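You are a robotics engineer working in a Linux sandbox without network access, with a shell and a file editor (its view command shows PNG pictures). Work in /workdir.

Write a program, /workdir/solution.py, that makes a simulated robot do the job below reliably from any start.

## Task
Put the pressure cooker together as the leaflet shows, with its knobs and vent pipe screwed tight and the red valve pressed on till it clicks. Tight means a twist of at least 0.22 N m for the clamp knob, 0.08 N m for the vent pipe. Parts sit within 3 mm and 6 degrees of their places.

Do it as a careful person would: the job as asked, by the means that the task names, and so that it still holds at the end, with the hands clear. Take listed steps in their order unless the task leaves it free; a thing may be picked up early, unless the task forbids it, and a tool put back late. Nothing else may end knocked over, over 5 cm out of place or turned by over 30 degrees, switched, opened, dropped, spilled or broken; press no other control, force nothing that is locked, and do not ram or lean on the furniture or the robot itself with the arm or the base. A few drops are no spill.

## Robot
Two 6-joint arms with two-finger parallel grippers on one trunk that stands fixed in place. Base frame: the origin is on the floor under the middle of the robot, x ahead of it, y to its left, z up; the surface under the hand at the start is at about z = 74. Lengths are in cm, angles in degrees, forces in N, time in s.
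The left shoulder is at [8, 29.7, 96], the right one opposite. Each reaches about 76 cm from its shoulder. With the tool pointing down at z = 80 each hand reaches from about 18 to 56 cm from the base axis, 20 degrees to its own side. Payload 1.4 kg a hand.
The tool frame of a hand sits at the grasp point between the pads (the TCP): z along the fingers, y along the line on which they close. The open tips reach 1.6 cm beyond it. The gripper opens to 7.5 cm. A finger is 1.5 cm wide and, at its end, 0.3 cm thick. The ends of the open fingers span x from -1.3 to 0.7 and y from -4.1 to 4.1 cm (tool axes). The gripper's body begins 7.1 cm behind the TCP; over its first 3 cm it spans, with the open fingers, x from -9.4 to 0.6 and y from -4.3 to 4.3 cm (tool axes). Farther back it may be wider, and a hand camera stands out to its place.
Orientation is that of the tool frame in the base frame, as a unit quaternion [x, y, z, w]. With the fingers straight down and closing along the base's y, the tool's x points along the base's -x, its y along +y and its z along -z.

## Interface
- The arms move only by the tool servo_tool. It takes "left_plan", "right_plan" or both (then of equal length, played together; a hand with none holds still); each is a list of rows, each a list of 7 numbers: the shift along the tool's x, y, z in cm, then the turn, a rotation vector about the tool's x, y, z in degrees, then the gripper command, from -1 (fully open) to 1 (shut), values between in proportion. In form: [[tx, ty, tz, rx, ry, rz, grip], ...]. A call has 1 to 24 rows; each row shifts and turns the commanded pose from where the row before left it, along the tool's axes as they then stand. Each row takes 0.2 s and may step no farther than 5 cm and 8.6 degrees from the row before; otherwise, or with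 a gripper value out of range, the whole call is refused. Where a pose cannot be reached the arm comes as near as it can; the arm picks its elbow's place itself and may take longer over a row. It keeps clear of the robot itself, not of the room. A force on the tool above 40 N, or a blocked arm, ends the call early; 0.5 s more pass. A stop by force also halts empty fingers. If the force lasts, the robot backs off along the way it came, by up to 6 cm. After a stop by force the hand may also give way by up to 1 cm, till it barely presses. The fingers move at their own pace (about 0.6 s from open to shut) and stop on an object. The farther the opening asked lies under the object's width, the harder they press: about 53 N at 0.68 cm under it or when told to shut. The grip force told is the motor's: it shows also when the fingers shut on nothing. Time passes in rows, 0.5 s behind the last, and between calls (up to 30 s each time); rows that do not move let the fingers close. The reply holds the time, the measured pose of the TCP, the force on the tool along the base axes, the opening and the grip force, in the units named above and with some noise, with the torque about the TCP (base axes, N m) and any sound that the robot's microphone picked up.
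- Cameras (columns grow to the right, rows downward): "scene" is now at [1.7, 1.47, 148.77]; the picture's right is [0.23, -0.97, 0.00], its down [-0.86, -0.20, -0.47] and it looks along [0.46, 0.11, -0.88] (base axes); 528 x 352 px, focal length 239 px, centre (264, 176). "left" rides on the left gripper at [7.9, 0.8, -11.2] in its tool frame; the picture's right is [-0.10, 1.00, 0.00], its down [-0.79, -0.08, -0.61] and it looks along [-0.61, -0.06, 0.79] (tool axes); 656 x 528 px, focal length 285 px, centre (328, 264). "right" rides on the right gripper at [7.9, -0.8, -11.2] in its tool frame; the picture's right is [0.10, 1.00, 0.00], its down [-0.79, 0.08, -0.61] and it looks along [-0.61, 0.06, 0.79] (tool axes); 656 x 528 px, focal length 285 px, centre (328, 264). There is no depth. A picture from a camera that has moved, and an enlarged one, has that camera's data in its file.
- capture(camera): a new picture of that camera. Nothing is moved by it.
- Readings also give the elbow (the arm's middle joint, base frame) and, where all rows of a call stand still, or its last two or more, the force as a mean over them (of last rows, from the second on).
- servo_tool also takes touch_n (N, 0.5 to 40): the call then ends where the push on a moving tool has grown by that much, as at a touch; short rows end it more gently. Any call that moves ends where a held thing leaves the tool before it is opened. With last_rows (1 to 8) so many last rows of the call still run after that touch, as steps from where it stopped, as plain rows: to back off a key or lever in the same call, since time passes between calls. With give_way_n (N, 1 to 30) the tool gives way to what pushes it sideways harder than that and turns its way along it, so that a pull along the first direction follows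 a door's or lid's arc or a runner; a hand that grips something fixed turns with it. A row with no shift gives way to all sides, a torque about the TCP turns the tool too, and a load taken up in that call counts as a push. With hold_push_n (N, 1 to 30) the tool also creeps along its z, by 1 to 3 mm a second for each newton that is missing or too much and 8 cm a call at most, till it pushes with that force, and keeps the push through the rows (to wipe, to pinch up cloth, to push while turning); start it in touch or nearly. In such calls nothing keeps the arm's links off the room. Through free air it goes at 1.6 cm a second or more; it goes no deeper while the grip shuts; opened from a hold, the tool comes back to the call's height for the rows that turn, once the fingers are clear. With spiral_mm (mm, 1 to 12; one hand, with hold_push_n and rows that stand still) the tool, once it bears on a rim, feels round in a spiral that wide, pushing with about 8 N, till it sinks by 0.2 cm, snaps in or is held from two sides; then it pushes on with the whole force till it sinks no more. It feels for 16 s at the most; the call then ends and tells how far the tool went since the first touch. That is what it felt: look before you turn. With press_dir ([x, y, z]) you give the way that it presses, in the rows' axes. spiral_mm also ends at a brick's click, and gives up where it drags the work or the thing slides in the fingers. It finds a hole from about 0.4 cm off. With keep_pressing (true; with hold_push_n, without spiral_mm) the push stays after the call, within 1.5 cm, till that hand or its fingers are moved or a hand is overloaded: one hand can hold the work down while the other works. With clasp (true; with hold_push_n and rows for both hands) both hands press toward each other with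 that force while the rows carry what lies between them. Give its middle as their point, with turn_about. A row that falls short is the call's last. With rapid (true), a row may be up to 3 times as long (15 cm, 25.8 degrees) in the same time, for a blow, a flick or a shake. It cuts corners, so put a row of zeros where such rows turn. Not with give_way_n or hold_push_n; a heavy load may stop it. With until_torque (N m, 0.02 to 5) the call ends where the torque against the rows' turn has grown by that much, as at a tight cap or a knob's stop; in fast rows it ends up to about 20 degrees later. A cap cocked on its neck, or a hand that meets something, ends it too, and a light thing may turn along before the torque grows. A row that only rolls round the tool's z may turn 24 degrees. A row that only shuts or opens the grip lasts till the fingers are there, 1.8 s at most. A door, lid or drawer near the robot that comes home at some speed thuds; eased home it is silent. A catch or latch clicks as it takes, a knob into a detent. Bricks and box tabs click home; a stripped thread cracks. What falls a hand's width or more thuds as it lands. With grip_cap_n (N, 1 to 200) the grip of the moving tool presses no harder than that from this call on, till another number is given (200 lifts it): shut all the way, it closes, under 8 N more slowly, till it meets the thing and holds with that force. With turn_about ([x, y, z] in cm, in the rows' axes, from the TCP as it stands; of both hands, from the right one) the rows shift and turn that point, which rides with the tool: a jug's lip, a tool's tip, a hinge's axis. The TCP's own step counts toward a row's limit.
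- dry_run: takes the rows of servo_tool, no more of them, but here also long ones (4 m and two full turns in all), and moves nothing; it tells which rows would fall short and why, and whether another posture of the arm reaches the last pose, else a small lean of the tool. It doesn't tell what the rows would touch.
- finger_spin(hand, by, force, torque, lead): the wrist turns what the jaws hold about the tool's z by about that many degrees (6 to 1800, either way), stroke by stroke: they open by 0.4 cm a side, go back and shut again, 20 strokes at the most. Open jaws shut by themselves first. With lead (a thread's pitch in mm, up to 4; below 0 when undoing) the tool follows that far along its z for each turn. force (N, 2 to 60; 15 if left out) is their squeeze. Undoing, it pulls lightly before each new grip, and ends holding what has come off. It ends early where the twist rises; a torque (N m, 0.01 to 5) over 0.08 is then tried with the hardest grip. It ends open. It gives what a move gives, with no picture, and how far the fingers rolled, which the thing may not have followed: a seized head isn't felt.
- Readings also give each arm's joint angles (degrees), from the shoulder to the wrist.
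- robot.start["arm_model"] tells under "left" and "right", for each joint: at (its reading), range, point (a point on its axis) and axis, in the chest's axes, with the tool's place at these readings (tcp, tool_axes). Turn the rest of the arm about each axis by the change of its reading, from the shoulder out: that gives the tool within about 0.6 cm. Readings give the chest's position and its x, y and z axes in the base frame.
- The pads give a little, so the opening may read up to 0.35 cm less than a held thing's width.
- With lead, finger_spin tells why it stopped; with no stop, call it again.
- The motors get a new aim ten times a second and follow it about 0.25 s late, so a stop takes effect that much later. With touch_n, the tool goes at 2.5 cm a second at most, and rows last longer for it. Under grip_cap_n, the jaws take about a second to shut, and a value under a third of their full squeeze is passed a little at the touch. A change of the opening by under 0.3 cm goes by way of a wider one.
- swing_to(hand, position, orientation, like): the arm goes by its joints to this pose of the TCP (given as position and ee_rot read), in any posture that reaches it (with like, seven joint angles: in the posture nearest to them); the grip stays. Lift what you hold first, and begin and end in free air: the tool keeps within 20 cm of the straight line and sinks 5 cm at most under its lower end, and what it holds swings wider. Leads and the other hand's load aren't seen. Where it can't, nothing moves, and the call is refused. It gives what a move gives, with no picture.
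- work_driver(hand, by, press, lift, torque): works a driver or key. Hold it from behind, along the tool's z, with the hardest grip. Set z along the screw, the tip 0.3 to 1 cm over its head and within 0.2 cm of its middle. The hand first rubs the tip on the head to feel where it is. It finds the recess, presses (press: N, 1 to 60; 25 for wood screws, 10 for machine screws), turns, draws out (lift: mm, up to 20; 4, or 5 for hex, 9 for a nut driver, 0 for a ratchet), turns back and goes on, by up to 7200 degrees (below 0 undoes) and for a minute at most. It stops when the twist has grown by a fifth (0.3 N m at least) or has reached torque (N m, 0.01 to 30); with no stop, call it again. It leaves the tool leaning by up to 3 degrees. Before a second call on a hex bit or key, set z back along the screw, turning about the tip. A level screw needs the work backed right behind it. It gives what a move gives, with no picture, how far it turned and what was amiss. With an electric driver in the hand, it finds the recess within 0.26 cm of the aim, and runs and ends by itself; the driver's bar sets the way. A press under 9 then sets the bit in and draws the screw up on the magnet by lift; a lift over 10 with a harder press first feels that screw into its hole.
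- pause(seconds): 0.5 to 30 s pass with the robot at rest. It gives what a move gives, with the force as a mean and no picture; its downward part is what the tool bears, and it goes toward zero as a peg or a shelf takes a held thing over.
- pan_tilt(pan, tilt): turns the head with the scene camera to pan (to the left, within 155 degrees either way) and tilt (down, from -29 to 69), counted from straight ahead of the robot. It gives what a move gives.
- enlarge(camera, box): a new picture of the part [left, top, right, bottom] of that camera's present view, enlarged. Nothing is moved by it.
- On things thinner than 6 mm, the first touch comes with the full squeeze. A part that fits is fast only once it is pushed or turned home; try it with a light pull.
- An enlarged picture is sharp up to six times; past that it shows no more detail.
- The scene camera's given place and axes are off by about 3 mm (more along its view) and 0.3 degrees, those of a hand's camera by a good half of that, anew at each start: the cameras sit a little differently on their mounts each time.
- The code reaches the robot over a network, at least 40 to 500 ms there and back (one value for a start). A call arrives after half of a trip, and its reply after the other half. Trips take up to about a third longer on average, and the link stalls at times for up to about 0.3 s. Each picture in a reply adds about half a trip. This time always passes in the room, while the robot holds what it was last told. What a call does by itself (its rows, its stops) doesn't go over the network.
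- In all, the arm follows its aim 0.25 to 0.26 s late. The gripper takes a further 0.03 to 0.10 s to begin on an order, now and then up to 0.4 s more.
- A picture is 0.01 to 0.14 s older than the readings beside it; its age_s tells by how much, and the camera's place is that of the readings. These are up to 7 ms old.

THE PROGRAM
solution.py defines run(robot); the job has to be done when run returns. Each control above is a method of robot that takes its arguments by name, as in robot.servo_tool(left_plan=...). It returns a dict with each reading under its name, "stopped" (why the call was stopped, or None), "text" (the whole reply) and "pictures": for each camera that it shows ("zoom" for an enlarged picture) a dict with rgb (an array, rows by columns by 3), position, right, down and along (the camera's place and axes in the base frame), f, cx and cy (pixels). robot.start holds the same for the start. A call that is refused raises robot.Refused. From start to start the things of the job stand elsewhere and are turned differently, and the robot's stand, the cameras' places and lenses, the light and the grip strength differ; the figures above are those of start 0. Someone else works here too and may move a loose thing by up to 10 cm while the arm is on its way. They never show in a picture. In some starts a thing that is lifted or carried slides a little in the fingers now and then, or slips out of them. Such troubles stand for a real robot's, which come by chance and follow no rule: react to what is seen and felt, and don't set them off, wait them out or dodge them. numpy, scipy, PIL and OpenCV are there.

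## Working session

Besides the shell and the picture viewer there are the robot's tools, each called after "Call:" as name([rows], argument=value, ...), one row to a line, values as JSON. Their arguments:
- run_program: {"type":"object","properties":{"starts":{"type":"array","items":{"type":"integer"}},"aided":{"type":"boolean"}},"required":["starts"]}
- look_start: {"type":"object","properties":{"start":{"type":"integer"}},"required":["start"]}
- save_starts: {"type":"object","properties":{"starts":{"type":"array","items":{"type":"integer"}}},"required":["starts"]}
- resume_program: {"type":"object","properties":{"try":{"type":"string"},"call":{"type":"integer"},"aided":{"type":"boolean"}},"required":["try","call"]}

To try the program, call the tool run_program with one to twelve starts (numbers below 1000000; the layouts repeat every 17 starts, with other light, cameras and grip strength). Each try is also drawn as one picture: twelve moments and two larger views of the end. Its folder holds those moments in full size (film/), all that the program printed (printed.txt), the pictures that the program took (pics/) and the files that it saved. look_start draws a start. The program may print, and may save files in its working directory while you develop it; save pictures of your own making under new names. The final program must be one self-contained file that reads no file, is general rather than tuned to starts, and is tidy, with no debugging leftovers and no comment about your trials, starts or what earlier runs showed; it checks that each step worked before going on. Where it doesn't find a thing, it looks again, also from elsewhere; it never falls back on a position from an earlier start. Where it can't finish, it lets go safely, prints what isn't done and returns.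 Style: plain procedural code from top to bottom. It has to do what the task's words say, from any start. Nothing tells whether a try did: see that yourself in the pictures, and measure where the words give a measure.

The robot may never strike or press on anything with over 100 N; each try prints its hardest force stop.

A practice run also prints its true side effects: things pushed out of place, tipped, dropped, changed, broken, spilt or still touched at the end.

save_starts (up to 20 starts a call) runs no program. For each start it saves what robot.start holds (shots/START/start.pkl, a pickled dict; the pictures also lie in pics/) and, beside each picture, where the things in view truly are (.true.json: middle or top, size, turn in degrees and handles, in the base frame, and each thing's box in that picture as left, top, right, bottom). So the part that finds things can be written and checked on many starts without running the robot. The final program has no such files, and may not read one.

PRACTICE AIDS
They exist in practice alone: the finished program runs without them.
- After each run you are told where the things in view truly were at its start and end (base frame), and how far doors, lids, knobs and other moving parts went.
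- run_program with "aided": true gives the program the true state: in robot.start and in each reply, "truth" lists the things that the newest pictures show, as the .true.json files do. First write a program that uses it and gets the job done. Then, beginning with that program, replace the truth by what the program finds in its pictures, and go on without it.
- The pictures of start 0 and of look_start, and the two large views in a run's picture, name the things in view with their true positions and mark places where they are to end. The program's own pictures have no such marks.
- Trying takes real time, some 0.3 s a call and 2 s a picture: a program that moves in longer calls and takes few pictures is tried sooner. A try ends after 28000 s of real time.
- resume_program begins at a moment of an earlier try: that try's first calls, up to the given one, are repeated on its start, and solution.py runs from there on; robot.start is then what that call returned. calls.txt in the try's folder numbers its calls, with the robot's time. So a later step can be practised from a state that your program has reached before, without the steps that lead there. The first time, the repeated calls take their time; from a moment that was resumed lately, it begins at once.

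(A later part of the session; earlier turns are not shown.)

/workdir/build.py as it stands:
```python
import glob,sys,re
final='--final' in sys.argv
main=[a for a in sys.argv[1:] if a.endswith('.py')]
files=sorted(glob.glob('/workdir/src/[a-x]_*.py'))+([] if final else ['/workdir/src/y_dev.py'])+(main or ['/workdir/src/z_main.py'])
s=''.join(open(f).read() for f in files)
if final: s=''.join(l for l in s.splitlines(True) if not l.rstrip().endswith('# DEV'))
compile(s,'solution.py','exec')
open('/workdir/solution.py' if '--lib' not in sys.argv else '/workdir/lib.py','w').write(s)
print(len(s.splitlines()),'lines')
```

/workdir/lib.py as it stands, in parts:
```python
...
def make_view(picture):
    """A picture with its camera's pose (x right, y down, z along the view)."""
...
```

Call:
run_program(starts=[0,1,2,3,4,5,6,7,8,9,10,11], aided=true)

```text
start 0: the program ran to its end; ended at 20 s after 20 calls; force stops 0; side effects: none; picture: runs/024_start0/film.png
truly, at the start (base frame, cm): pressure cooker pot middle [51.5, 5.1, 81.5], turned -90.0 degrees; steamer basket middle [40.5, -16.9, 79.1], turned -90.0 degrees; sealing ring middle [57.0, -28.9, 76.4], turned -90.0 degrees; pressure cooker lid middle [63.6, 38.0, 77.9], turned -141.0 degrees; pressure weight middle [43.5, 49.9, 75.4], turned 179.0 degrees; clamp knob middle [40.0, 34.2, 76.5], turned 130.0 degrees; clamp knob middle [34.2, 27.3, 76.5], turned -5.0 degrees; vent pipe middle [31.2, 34.6, 76.0], turned -17.0 degrees; safety valve middle [44.4, 38.3, 76.1], turned 61.0 degrees; draining board middle [49.5, 3.1, 75.0], turned -90.0 degrees
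truly, at the end (base frame, cm): pressure cooker pot middle [51.5, 5.1, 81.5], turned -90.0 degrees; steamer basket middle [40.5, -16.9, 79.1], turned -90.0 degrees; sealing ring middle [57.0, -28.9, 76.4], turned -90.0 degrees; pressure cooker lid middle [63.6, 38.0, 77.9], turned -141.0 degrees; pressure weight middle [43.5, 49.9, 75.4], turned 179.0 degrees; clamp knob middle [40.0, 34.2, 76.5], turned 130.0 degrees; clamp knob middle [34.2, 27.3, 76.5], turned -5.0 degrees; vent pipe middle [31.2, 34.6, 76.0], turned -17.0 degrees; safety valve middle [44.4, 38.3, 76.1], turned 61.0 degrees; draining board middle [49.5, 3.1, 75.0], turned -90.0 degrees
[0 0s] travel [ 12.    54.99 100.99] via 0 lack 0.0
[1 3s] travel [ 12.   -55.01 100.99] via 0 lack 0.0
[14 8s] travel [ 44.  28. 104.] via 0 lack 0.0
[16 16s] travel [ 44. -28. 104.] via 0 lack 0.0

start 1: the program ran to its end; ended at 19 s after 20 calls; force stops 0; side effects: none; picture: runs/024_start1/film.png
truly, at the start (base frame, cm): pressure cooker pot middle [55.0, -12.6, 81.5], turned -90.0 degrees; steamer basket middle [44.0, -34.6, 79.1], turned -90.0 degrees; sealing ring middle [60.5, -46.6, 76.4], turned -90.0 degrees; pressure cooker lid middle [59.5, 15.9, 77.9], turned -90.0 degrees; pressure weight middle [33.9, 10.5, 75.4], turned -47.0 degrees; clamp knob middle [34.8, 18.0, 75.5], turned 47.0 degrees; clamp knob middle [47.5, 30.7, 75.4], turned -179.0 degrees; vent pipe middle [36.8, 2.4, 77.2], turned -43.0 degrees; safety valve middle [34.0, 26.9, 75.0], turned -29.0 degrees
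truly, at the end (base frame, cm): pressure cooker pot middle [55.0, -12.6, 81.5], turned -90.0 degrees; steamer basket middle [44.0, -34.6, 79.1], turned -90.0 degrees; sealing ring middle [60.5, -46.6, 76.4], turned -90.0 degrees; pressure cooker lid middle [59.5, 15.9, 77.9], turned -90.0 degrees; pressure weight middle [33.9, 10.5, 75.4], turned -47.0 degrees; clamp knob middle [34.8, 18.0, 75.5], turned 47.0 degrees; clamp knob middle [47.5, 30.7, 75.4], turned -179.0 degrees; vent pipe middle [36.8, 2.4, 77.2], turned -43.0 degrees; safety valve middle [34.0, 26.9, 75.0], turned -29.0 degrees; draining board middle [53.0, -14.6, 75.0], turned -90.0 degrees
[0 0s] travel [ 12.    55.   101.01] via 0 lack 0.0
[1 4s] travel [ 12.   -55.   101.01] via 0 lack 0.0
[14 8s] travel [ 44.  28. 104.] via 0 lack 0.0
[16 14s] travel [ 44. -28. 104.] via 0 lack 0.0

start 2: the program ran to its end; ended at 18 s after 20 calls; force stops 0; side effects: none; picture: runs/024_start2/film.png
truly, at the start (base frame, cm): pressure cooker pot middle [55.0, 1.6, 81.5], turned -90.0 degrees; steamer basket middle [44.0, -20.4, 79.1], turned -90.0 degrees; sealing ring middle [60.5, -32.4, 76.4], turned -90.0 degrees; pressure cooker lid middle [59.5, 30.1, 77.9], turned -90.0 degrees; pressure weight middle [38.3, 36.4, 76.6], turned -122.0 degrees; clamp knob middle [40.0, 43.3, 76.5], turned 18.0 degrees; clamp knob middle [36.3, 21.4, 76.5], turned 50.0 degrees; vent pipe middle [39.4, 15.5, 77.2], turned -22.0 degrees; safety valve middle [37.5, 11.6, 76.1], turned 140.0 degrees; draining board middle [53.0, -0.4, 75.0], turned -90.0 degrees
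truly, at the end (base frame, cm): pressure cooker pot middle [55.0, 1.6, 81.5], turned -90.0 degrees; steamer basket middle [44.0, -20.4, 79.1], turned -90.0 degrees; sealing ring middle [60.5, -32.4, 76.4], turned -90.0 degrees; pressure cooker lid middle [59.5, 30.1, 77.9], turned -90.0 degrees; pressure weight middle [38.3, 36.4, 76.6], turned -122.0 degrees; clamp knob middle [40.0, 43.3, 76.5], turned 18.0 degrees; clamp knob middle [36.3, 21.4, 76.5], turned 50.0 degrees; vent pipe middle [39.4, 15.5, 77.2], turned -22.0 degrees; safety valve middle [37.5, 11.6, 76.1], turned 140.0 degrees; draining board middle [53.0, -0.4, 75.0], turned -90.0 degrees
[0 0s] travel [ 12.    54.99 100.99] via 0 lack 0.0
[1 4s] travel [ 12.   -55.01 100.99] via 0 lack 0.0
[14 8s] travel [ 44.  28. 104.] via 0 lack 0.0
[16 14s] travel [ 44. -28. 104.] via 0 lack 0.0

start 3: the program ran to its end; ended at 22 s after 20 calls; force stops 0; side effects: none; picture: runs/024_start3/film.png
truly, at the start (base frame, cm): pressure cooker pot middle [58.6, 5.1, 81.5], turned -90.0 degrees; steamer basket middle [47.6, -16.9, 79.1], turned -90.0 degrees; sealing ring middle [64.1, -28.9, 76.4], turned -90.0 degrees; pressure cooker lid middle [63.1, 33.6, 77.9], turned -90.0 degrees; pressure weight middle [37.5, 20.6, 75.4], turned 90.0 degrees; clamp knob middle [40.0, 31.0, 76.5], turned -46.0 degrees; clamp knob middle [39.7, 45.9, 76.5], turned 64.0 degrees; vent pipe middle [51.8, 49.8, 76.0], turned 155.0 degrees; safety valve middle [37.7, 13.6, 75.0], turned 82.0 degrees; draining board middle [56.6, 3.1, 75.0], turned -90.0 degrees
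truly, at the end (base frame, cm): pressure cooker pot middle [58.6, 5.1, 81.5], turned -90.0 degrees; steamer basket middle [47.6, -16.9, 79.1], turned -90.0 degrees; sealing ring middle [64.1, -28.9, 76.4], turned -90.0 degrees; pressure cooker lid middle [63.1, 33.6, 77.9], turned -90.0 degrees; pressure weight middle [37.5, 20.6, 75.4], turned 90.0 degrees; clamp knob middle [40.0, 31.0, 76.5], turned -46.0 degrees; clamp knob middle [39.7, 45.9, 76.5], turned 64.0 degrees; vent pipe middle [51.8, 49.8, 76.0], turned 155.0 degrees; safety valve middle [37.7, 13.6, 75.0], turned 82.0 degrees; draining board middle [56.6, 3.1, 75.0], turned -90.0 degrees
[0 0s] travel [ 12.    55.   101.02] via 0 lack 0.0
[1 3s] travel [ 12.   -55.   101.02] via 0 lack 0.0
[14 9s] travel [ 44.  28. 104.] via 0 lack 0.0
[16 18s] travel [ 44. -28. 104.] via 0 lack 0.0

start 4: the program ran to its end; ended at 19 s after 20 calls; force stops 0; side effects: none; picture: runs/024_start4/film.png
truly, at the start (base frame, cm): pressure cooker pot middle [51.5, 5.1, 81.5], turned -90.0 degrees; steamer basket middle [40.5, -16.9, 79.1], turned -90.0 degrees; sealing ring middle [57.0, -28.9, 76.4], turned -90.0 degrees; pressure cooker lid middle [56.0, 33.6, 77.9], turned -90.0 degrees; pressure weight middle [30.7, 20.6, 75.4], turned -55.0 degrees; clamp knob middle [35.8, 43.3, 76.5], turned -54.0 degrees; clamp knob middle [33.3, 37.7, 76.5], turned -52.0 degrees; vent pipe middle [31.0, 30.3, 76.0], turned -118.0 degrees; safety valve middle [30.1, 1.2, 75.0], turned -110.0 degrees; draining board middle [49.5, 3.1, 75.0], turned -90.0 degrees
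truly, at the end (base frame, cm): pressure cooker pot middle [51.5, 5.1, 81.5], turned -90.0 degrees; steamer basket middle [40.5, -16.9, 79.1], turned -90.0 degrees; sealing ring middle [57.0, -28.9, 76.4], turned -90.0 degrees; pressure cooker lid middle [56.0, 33.6, 77.9], turned -90.0 degrees; pressure weight middle [30.7, 20.6, 75.4], turned -55.0 degrees; clamp knob middle [35.8, 43.3, 76.5], turned -54.0 degrees; clamp knob middle [33.3, 37.7, 76.5], turned -52.0 degrees; vent pipe middle [31.0, 30.3, 76.0], turned -118.0 degrees; safety valve middle [30.1, 1.2, 75.0], turned -110.0 degrees; draining board middle [49.5, 3.1, 75.0], turned -90.0 degrees
[0 0s] travel [ 12.    55.01 101.  ] via 0 lack 0.0
[1 4s] travel [ 12.   -54.99 101.  ] via 0 lack 0.0
[14 9s] travel [ 44.  28. 104.] via 0 lack 0.0
[16 15s] travel [ 44. -28. 104.] via 0 lack 0.0

start 5: the program ran to its end; ended at 18 s after 20 calls; force stops 0; side effects: none; picture: runs/024_start5/film.png
truly, at the start (base frame, cm): pressure cooker pot middle [55.0, 1.6, 81.5], turned -90.0 degrees; steamer basket middle [44.0, -20.4, 79.1], turned -90.0 degrees; sealing ring middle [60.5, -32.4, 76.4], turned -90.0 degrees; pressure cooker lid middle [59.5, 30.1, 77.9], turned -90.0 degrees; pressure weight middle [44.8, 18.2, 76.6], turned -157.0 degrees; clamp knob middle [38.3, 41.8, 76.5], turned -111.0 degrees; clamp knob middle [34.8, 27.9, 75.5], turned -4.0 degrees; vent pipe middle [33.7, 36.1, 76.0], turned -108.0 degrees; safety valve middle [38.1, 34.4, 76.1], turned -152.0 degrees; draining board middle [53.0, -0.4, 75.0], turned -90.0 degrees
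truly, at the end (base frame, cm): pressure cooker pot middle [55.0, 1.6, 81.5], turned -90.0 degrees; steamer basket middle [44.0, -20.4, 79.1], turned -90.0 degrees; sealing ring middle [60.5, -32.4, 76.4], turned -90.0 degrees; pressure cooker lid middle [59.5, 30.1, 77.9], turned -90.0 degrees; pressure weight middle [44.8, 18.2, 76.6], turned -157.0 degrees; clamp knob middle [38.3, 41.8, 76.5], turned -111.0 degrees; clamp knob middle [34.8, 27.9, 75.5], turned -4.0 degrees; vent pipe middle [33.7, 36.1, 76.0], turned -108.0 degrees; safety valve middle [38.1, 34.4, 76.1], turned -152.0 degrees; draining board middle [53.0, -0.4, 75.0], turned -90.0 degrees
[0 0s] travel [ 12.    55.   101.01] via 0 lack 0.0
[1 3s] travel [ 12.   -55.   101.01] via 0 lack 0.0
[14 8s] travel [ 44.  28. 104.] via 0 lack 0.0
[16 14s] travel [ 44. -28. 104.] via 0 lack 0.0

start 6: the program ran to its end; ended at 16 s after 20 calls; force stops 0; side effects: none; picture: runs/024_start6/film.png
truly, at the start (base frame, cm): pressure cooker pot middle [48.0, 8.6, 81.5], turned -90.0 degrees; steamer basket middle [37.0, -13.4, 79.1], turned -90.0 degrees; sealing ring middle [53.5, -25.4, 76.4], turned -90.0 degrees; pressure cooker lid middle [52.5, 37.1, 77.9], turned -90.0 degrees; pressure weight middle [27.5, 15.1, 75.4], turned 175.0 degrees; clamp knob middle [31.3, 45.5, 76.5], turned 147.0 degrees; clamp knob middle [27.6, 34.7, 75.6], turned 125.0 degrees; vent pipe middle [27.4, 26.1, 76.0], turned -28.0 degrees; safety valve middle [33.1, 32.4, 76.1], turned 123.0 degrees; draining board middle [46.0, 6.6, 75.0], turned -90.0 degrees
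truly, at the end (base frame, cm): pressure cooker pot middle [48.0, 8.6, 81.5], turned -90.0 degrees; steamer basket middle [37.0, -13.4, 79.1], turned -90.0 degrees; sealing ring middle [53.5, -25.4, 76.4], turned -90.0 degrees; pressure cooker lid middle [52.5, 37.1, 77.9], turned -90.0 degrees; pressure weight middle [27.5, 15.1, 75.4], turned 175.0 degrees; clamp knob middle [31.3, 45.5, 76.5], turned 147.0 degrees; clamp knob middle [27.6, 34.7, 75.6], turned 125.0 degrees; vent pipe middle [27.4, 26.1, 76.0], turned -28.0 degrees; safety valve middle [33.1, 32.4, 76.1], turned 123.0 degrees; draining board middle [46.0, 6.6, 75.0], turned -90.0 degrees; cooker leaflet middle [75.7, 4.4, 87.3], turned -90.0 degrees
[0 0s] travel [ 12.01  54.99 101.01] via 0 lack 0.0
[1 3s] travel [ 12.01 -55.01 101.01] via 0 lack 0.0
[14 7s] travel [ 44.  28. 104.] via 0 lack 0.0
[16 13s] travel [ 44. -28. 104.] via 0 lack 0.0

start 7: the program ran to its end; ended at 26 s after 20 calls; force stops 0; side effects: none; picture: runs/024_start7/film.png
truly, at the start (base frame, cm): pressure cooker pot middle [62.1, -5.5, 81.5], turned -90.0 degrees; steamer basket middle [47.7, -27.5, 79.1], turned -137.0 degrees; sealing ring middle [67.6, -39.5, 76.4], turned -90.0 degrees; pressure cooker lid middle [66.6, 23.0, 77.9], turned -90.0 degrees; pressure weight middle [41.1, -18.2, 75.4], turned -125.0 degrees; clamp knob middle [46.6, 16.8, 76.5], turned -85.0 degrees; clamp knob middle [53.1, 37.7, 75.5], turned -142.0 degrees; vent pipe middle [50.4, 10.3, 77.2], turned -158.0 degrees; safety valve middle [43.6, 34.7, 76.1], turned 90.0 degrees
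truly, at the end (base frame, cm): pressure cooker pot middle [62.1, -5.5, 81.5], turned -90.0 degrees; steamer basket middle [47.7, -27.5, 79.1], turned -137.0 degrees; sealing ring middle [67.6, -39.5, 76.4], turned -90.0 degrees; pressure cooker lid middle [66.6, 23.0, 77.9], turned -90.0 degrees; pressure weight middle [41.1, -18.2, 75.4], turned -125.0 degrees; clamp knob middle [46.6, 16.8, 76.5], turned -85.0 degrees; clamp knob middle [53.1, 37.7, 75.5], turned -142.0 degrees; vent pipe middle [50.4, 10.3, 77.2], turned -158.0 degrees; safety valve middle [43.6, 34.7, 76.1], turned 90.0 degrees; draining board middle [60.1, -7.5, 75.0], turned -90.0 degrees
[0 0s] travel [ 11.99  55.01 101.  ] via 0 lack 0.0
[1 4s] travel [ 11.99 -54.99 101.  ] via 0 lack 0.0
[14 8s] travel [ 44.  28. 104.] via 0 lack 0.0
[16 21s] travel [ 44. -28. 104.] via 0 lack 0.0

start 8: the program ran to its end; ended at 25 s after 20 calls; force stops 0; side effects: none; picture: runs/024_start8/film.png
truly, at the start (base frame, cm): pressure cooker pot middle [55.0, 1.6, 81.5], turned -90.0 degrees; steamer basket middle [44.0, -20.4, 79.1], turned -90.0 degrees; sealing ring middle [60.5, -32.4, 76.4], turned -90.0 degrees; pressure cooker lid middle [63.3, 38.7, 77.9], turned -178.0 degrees; pressure weight middle [40.6, 20.9, 76.6], turned 45.0 degrees; clamp knob middle [38.3, 40.9, 76.5], turned -4.0 degrees; clamp knob middle [49.8, 24.6, 76.5], turned -24.0 degrees; vent pipe middle [34.7, 24.6, 76.0], turned 160.0 degrees; safety valve middle [42.8, 33.2, 76.1], turned -147.0 degrees; draining board middle [53.0, -0.4, 75.0], turned -90.0 degrees
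truly, at the end (base frame, cm): pressure cooker pot middle [55.0, 1.6, 81.5], turned -90.0 degrees; steamer basket middle [44.0, -20.4, 79.1], turned -90.0 degrees; sealing ring middle [60.5, -32.4, 76.4], turned -90.0 degrees; pressure cooker lid middle [63.3, 38.7, 77.9], turned -178.0 degrees; pressure weight middle [40.6, 20.9, 76.6], turned 45.0 degrees; clamp knob middle [38.3, 40.9, 76.5], turned -4.0 degrees; clamp knob middle [49.8, 24.6, 76.5], turned -24.0 degrees; vent pipe middle [34.7, 24.6, 76.0], turned 160.0 degrees; safety valve middle [42.8, 33.2, 76.1], turned -147.0 degrees; draining board middle [53.0, -0.4, 75.0], turned -90.0 degrees
[0 0s] travel [ 11.99  55.02 101.01] via 0 lack 0.0
[1 3s] travel [ 11.99 -54.98 101.01] via 0 lack 0.0
[14 9s] travel [ 44.  28. 104.] via 0 lack 0.0
[16 20s] travel [ 44. -28. 104.] via 0 lack 0.0

start 9: the program ran to its end; ended at 22 s after 20 calls; force stops 0; side effects: none; picture: runs/024_start9/film.png
truly, at the start (base frame, cm): pressure cooker pot middle [55.0, 1.6, 81.5], turned -90.0 degrees; steamer basket middle [44.0, -20.4, 79.1], turned -90.0 degrees; sealing ring middle [60.5, -32.4, 76.4], turned -90.0 degrees; pressure cooker lid middle [59.5, 30.1, 77.9], turned -90.0 degrees; pressure weight middle [37.6, 13.2, 76.6], turned 57.0 degrees; clamp knob middle [34.8, 27.4, 75.5], turned -12.0 degrees; clamp knob middle [42.5, 30.6, 76.5], turned -90.0 degrees; vent pipe middle [39.5, 45.0, 76.0], turned 77.0 degrees; safety valve middle [33.8, -3.8, 75.0], turned -147.0 degrees; draining board middle [53.0, -0.4, 75.0], turned -90.0 degrees
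truly, at the end (base frame, cm): pressure cooker pot middle [55.0, 1.6, 81.5], turned -90.0 degrees; steamer basket middle [44.0, -20.4, 79.1], turned -90.0 degrees; sealing ring middle [60.5, -32.4, 76.4], turned -90.0 degrees; pressure cooker lid middle [59.5, 30.1, 77.9], turned -90.0 degrees; pressure weight middle [37.6, 13.2, 76.6], turned 57.0 degrees; clamp knob middle [34.8, 27.4, 75.5], turned -12.0 degrees; clamp knob middle [42.5, 30.6, 76.5], turned -90.0 degrees; vent pipe middle [39.5, 45.0, 76.0], turned 77.0 degrees; safety valve middle [33.8, -3.8, 75.0], turned -147.0 degrees; draining board middle [53.0, -0.4, 75.0], turned -90.0 degrees
[0 0s] travel [ 12.02  54.99 101.01] via 0 lack 0.0
[1 4s] travel [ 12.02 -55.01 101.01] via 0 lack 0.0
[14 9s] travel [ 44.  28. 104.] via 0 lack 0.0
[16 17s] travel [ 44. -28. 104.] via 0 lack 0.0

start 10: the program ran to its end; ended at 19 s after 20 calls; force stops 0; side effects: none; picture: runs/024_start10/film.png
truly, at the start (base frame, cm): pressure cooker pot middle [55.0, 1.6, 81.5], turned -90.0 degrees; steamer basket middle [44.0, -20.4, 79.1], turned -90.0 degrees; sealing ring middle [60.5, -32.4, 76.4], turned -90.0 degrees; pressure cooker lid middle [59.5, 30.1, 77.9], turned -90.0 degrees; pressure weight middle [33.3, 33.0, 75.4], turned -92.0 degrees; clamp knob middle [46.6, 45.0, 75.6], turned 74.0 degrees; clamp knob middle [40.8, 21.7, 76.5], turned 73.0 degrees; vent pipe middle [34.4, 23.0, 76.0], turned -50.0 degrees; safety valve middle [33.9, -10.8, 75.0], turned -8.0 degrees; draining board middle [53.0, -0.4, 75.0], turned -90.0 degrees
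truly, at the end (base frame, cm): pressure cooker pot middle [55.0, 1.6, 81.5], turned -90.0 degrees; steamer basket middle [44.0, -20.4, 79.1], turned -90.0 degrees; sealing ring middle [60.5, -32.4, 76.4], turned -90.0 degrees; pressure cooker lid middle [59.5, 30.1, 77.9], turned -90.0 degrees; pressure weight middle [33.3, 33.0, 75.4], turned -92.0 degrees; clamp knob middle [46.6, 45.0, 75.6], turned 74.0 degrees; clamp knob middle [40.8, 21.7, 76.5], turned 73.0 degrees; vent pipe middle [34.4, 23.0, 76.0], turned -50.0 degrees; safety valve middle [33.9, -10.8, 75.0], turned -8.0 degrees; draining board middle [53.0, -0.4, 75.0], turned -90.0 degrees
[0 0s] travel [ 12.    55.   101.02] via 0 lack 0.0
[1 3s] travel [ 12.   -55.   101.02] via 0 lack 0.0
[14 8s] travel [ 44.  28. 104.] via 0 lack 0.0
[16 15s] travel [ 44. -28. 104.] via 0 lack 0.0

start 11: the program ran to its end; ended at 29 s after 20 calls; force stops 0; side effects: none; picture: runs/024_start11/film.png
truly, at the start (base frame, cm): pressure cooker pot middle [48.0, 8.6, 81.5], turned -90.0 degrees; steamer basket middle [37.0, -13.4, 79.1], turned -90.0 degrees; sealing ring middle [53.5, -25.4, 76.4], turned -90.0 degrees; pressure cooker lid middle [52.5, 37.1, 77.9], turned -90.0 degrees; pressure weight middle [29.3, 25.7, 76.6], turned -44.0 degrees; clamp knob middle [34.0, 57.7, 75.3], turned 145.0 degrees; clamp knob middle [40.4, 53.7, 75.3], turned -130.0 degrees; vent pipe middle [27.5, 14.4, 76.0], turned -44.0 degrees; safety valve middle [27.7, 45.4, 75.0], turned 166.0 degrees; draining board middle [46.0, 6.6, 75.0], turned -90.0 degrees
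truly, at the end (base frame, cm): pressure cooker pot middle [48.0, 8.6, 81.5], turned -90.0 degrees; steamer basket middle [37.0, -13.4, 79.1], turned -90.0 degrees; sealing ring middle [53.5, -25.4, 76.4], turned -90.0 degrees; pressure cooker lid middle [52.5, 37.1, 77.9], turned -90.0 degrees; pressure weight middle [29.3, 25.7, 76.6], turned -44.0 degrees; clamp knob middle [34.0, 57.7, 75.3], turned 145.0 degrees; clamp knob middle [40.4, 53.7, 75.3], turned -130.0 degrees; vent pipe middle [27.5, 14.4, 76.0], turned -44.0 degrees; safety valve middle [27.7, 45.4, 75.0], turned 166.0 degrees; draining board middle [46.0, 6.6, 75.0], turned -90.0 degrees; cooker leaflet middle [77.4, 7.2, 87.3], turned -90.0 degrees
[0 0s] travel [ 12.    55.   101.02] via 0 lack 0.0
[1 3s] travel [ 12.   -55.   101.02] via 0 lack 0.0
[14 8s] travel [ 44.  28. 104.] via 0 lack 0.0
[16 23s] travel [ 44. -28. 104.] via 0 lack 0.0
```

```bash
cd /workdir; python3 build.py --lib >/dev/null; cat > exp/sv.py <<'EOF'
import sys; sys.path.insert(0,'/workdir')
from lib import *
def unpack(p):
    rgb=cv2.imdecode(p[0],1); v=make_view(dict(rgb=rgb,position=p[1][:3,3],right=p[1][:3,0],down=p[1][:3,1],along=p[1][:3,2],f=p[2],cx=p[3][0],cy=p[3][1])); v.hidden=cv2.imdecode(p[4],0); return v
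def load(s,run='024'):
    d=pickle.load(open(f'/workdir/runs/{run}_start{s}/survey.pkl','rb'))
    return SimpleNamespace(truth=d['truth'],scene=unpack(d['scene']),tiles=[unpack(p) for p in d['tiles']],zooms={k:unpack(p) for k,p in d['zooms'].items()},hands=[unpack(p) for p in d['hands']])
EOF
cat > /tmp/t.py <<'EOF'
import sys; sys.path.insert(0,'/workdir/exp')
from sv import *
rows=[]
for s in (11,6,1):
    d=load(s)
    ims=[d.scene.rgb]+[d.tiles[k].rgb for k in (2,1)]
    rows.append(np.hstack(ims))
d=load(11); z=[load(11).zooms[k].rgb for k in ('knob0','knob1')]+[load(6).zooms['knob1'].rgb]
rows.append(np.hstack(z))
cv2.imwrite('/tmp/m.png',np.vstack(rows)[...,::-1])
EOF
python3 /tmp/t.py
```

```text
(no output)
```

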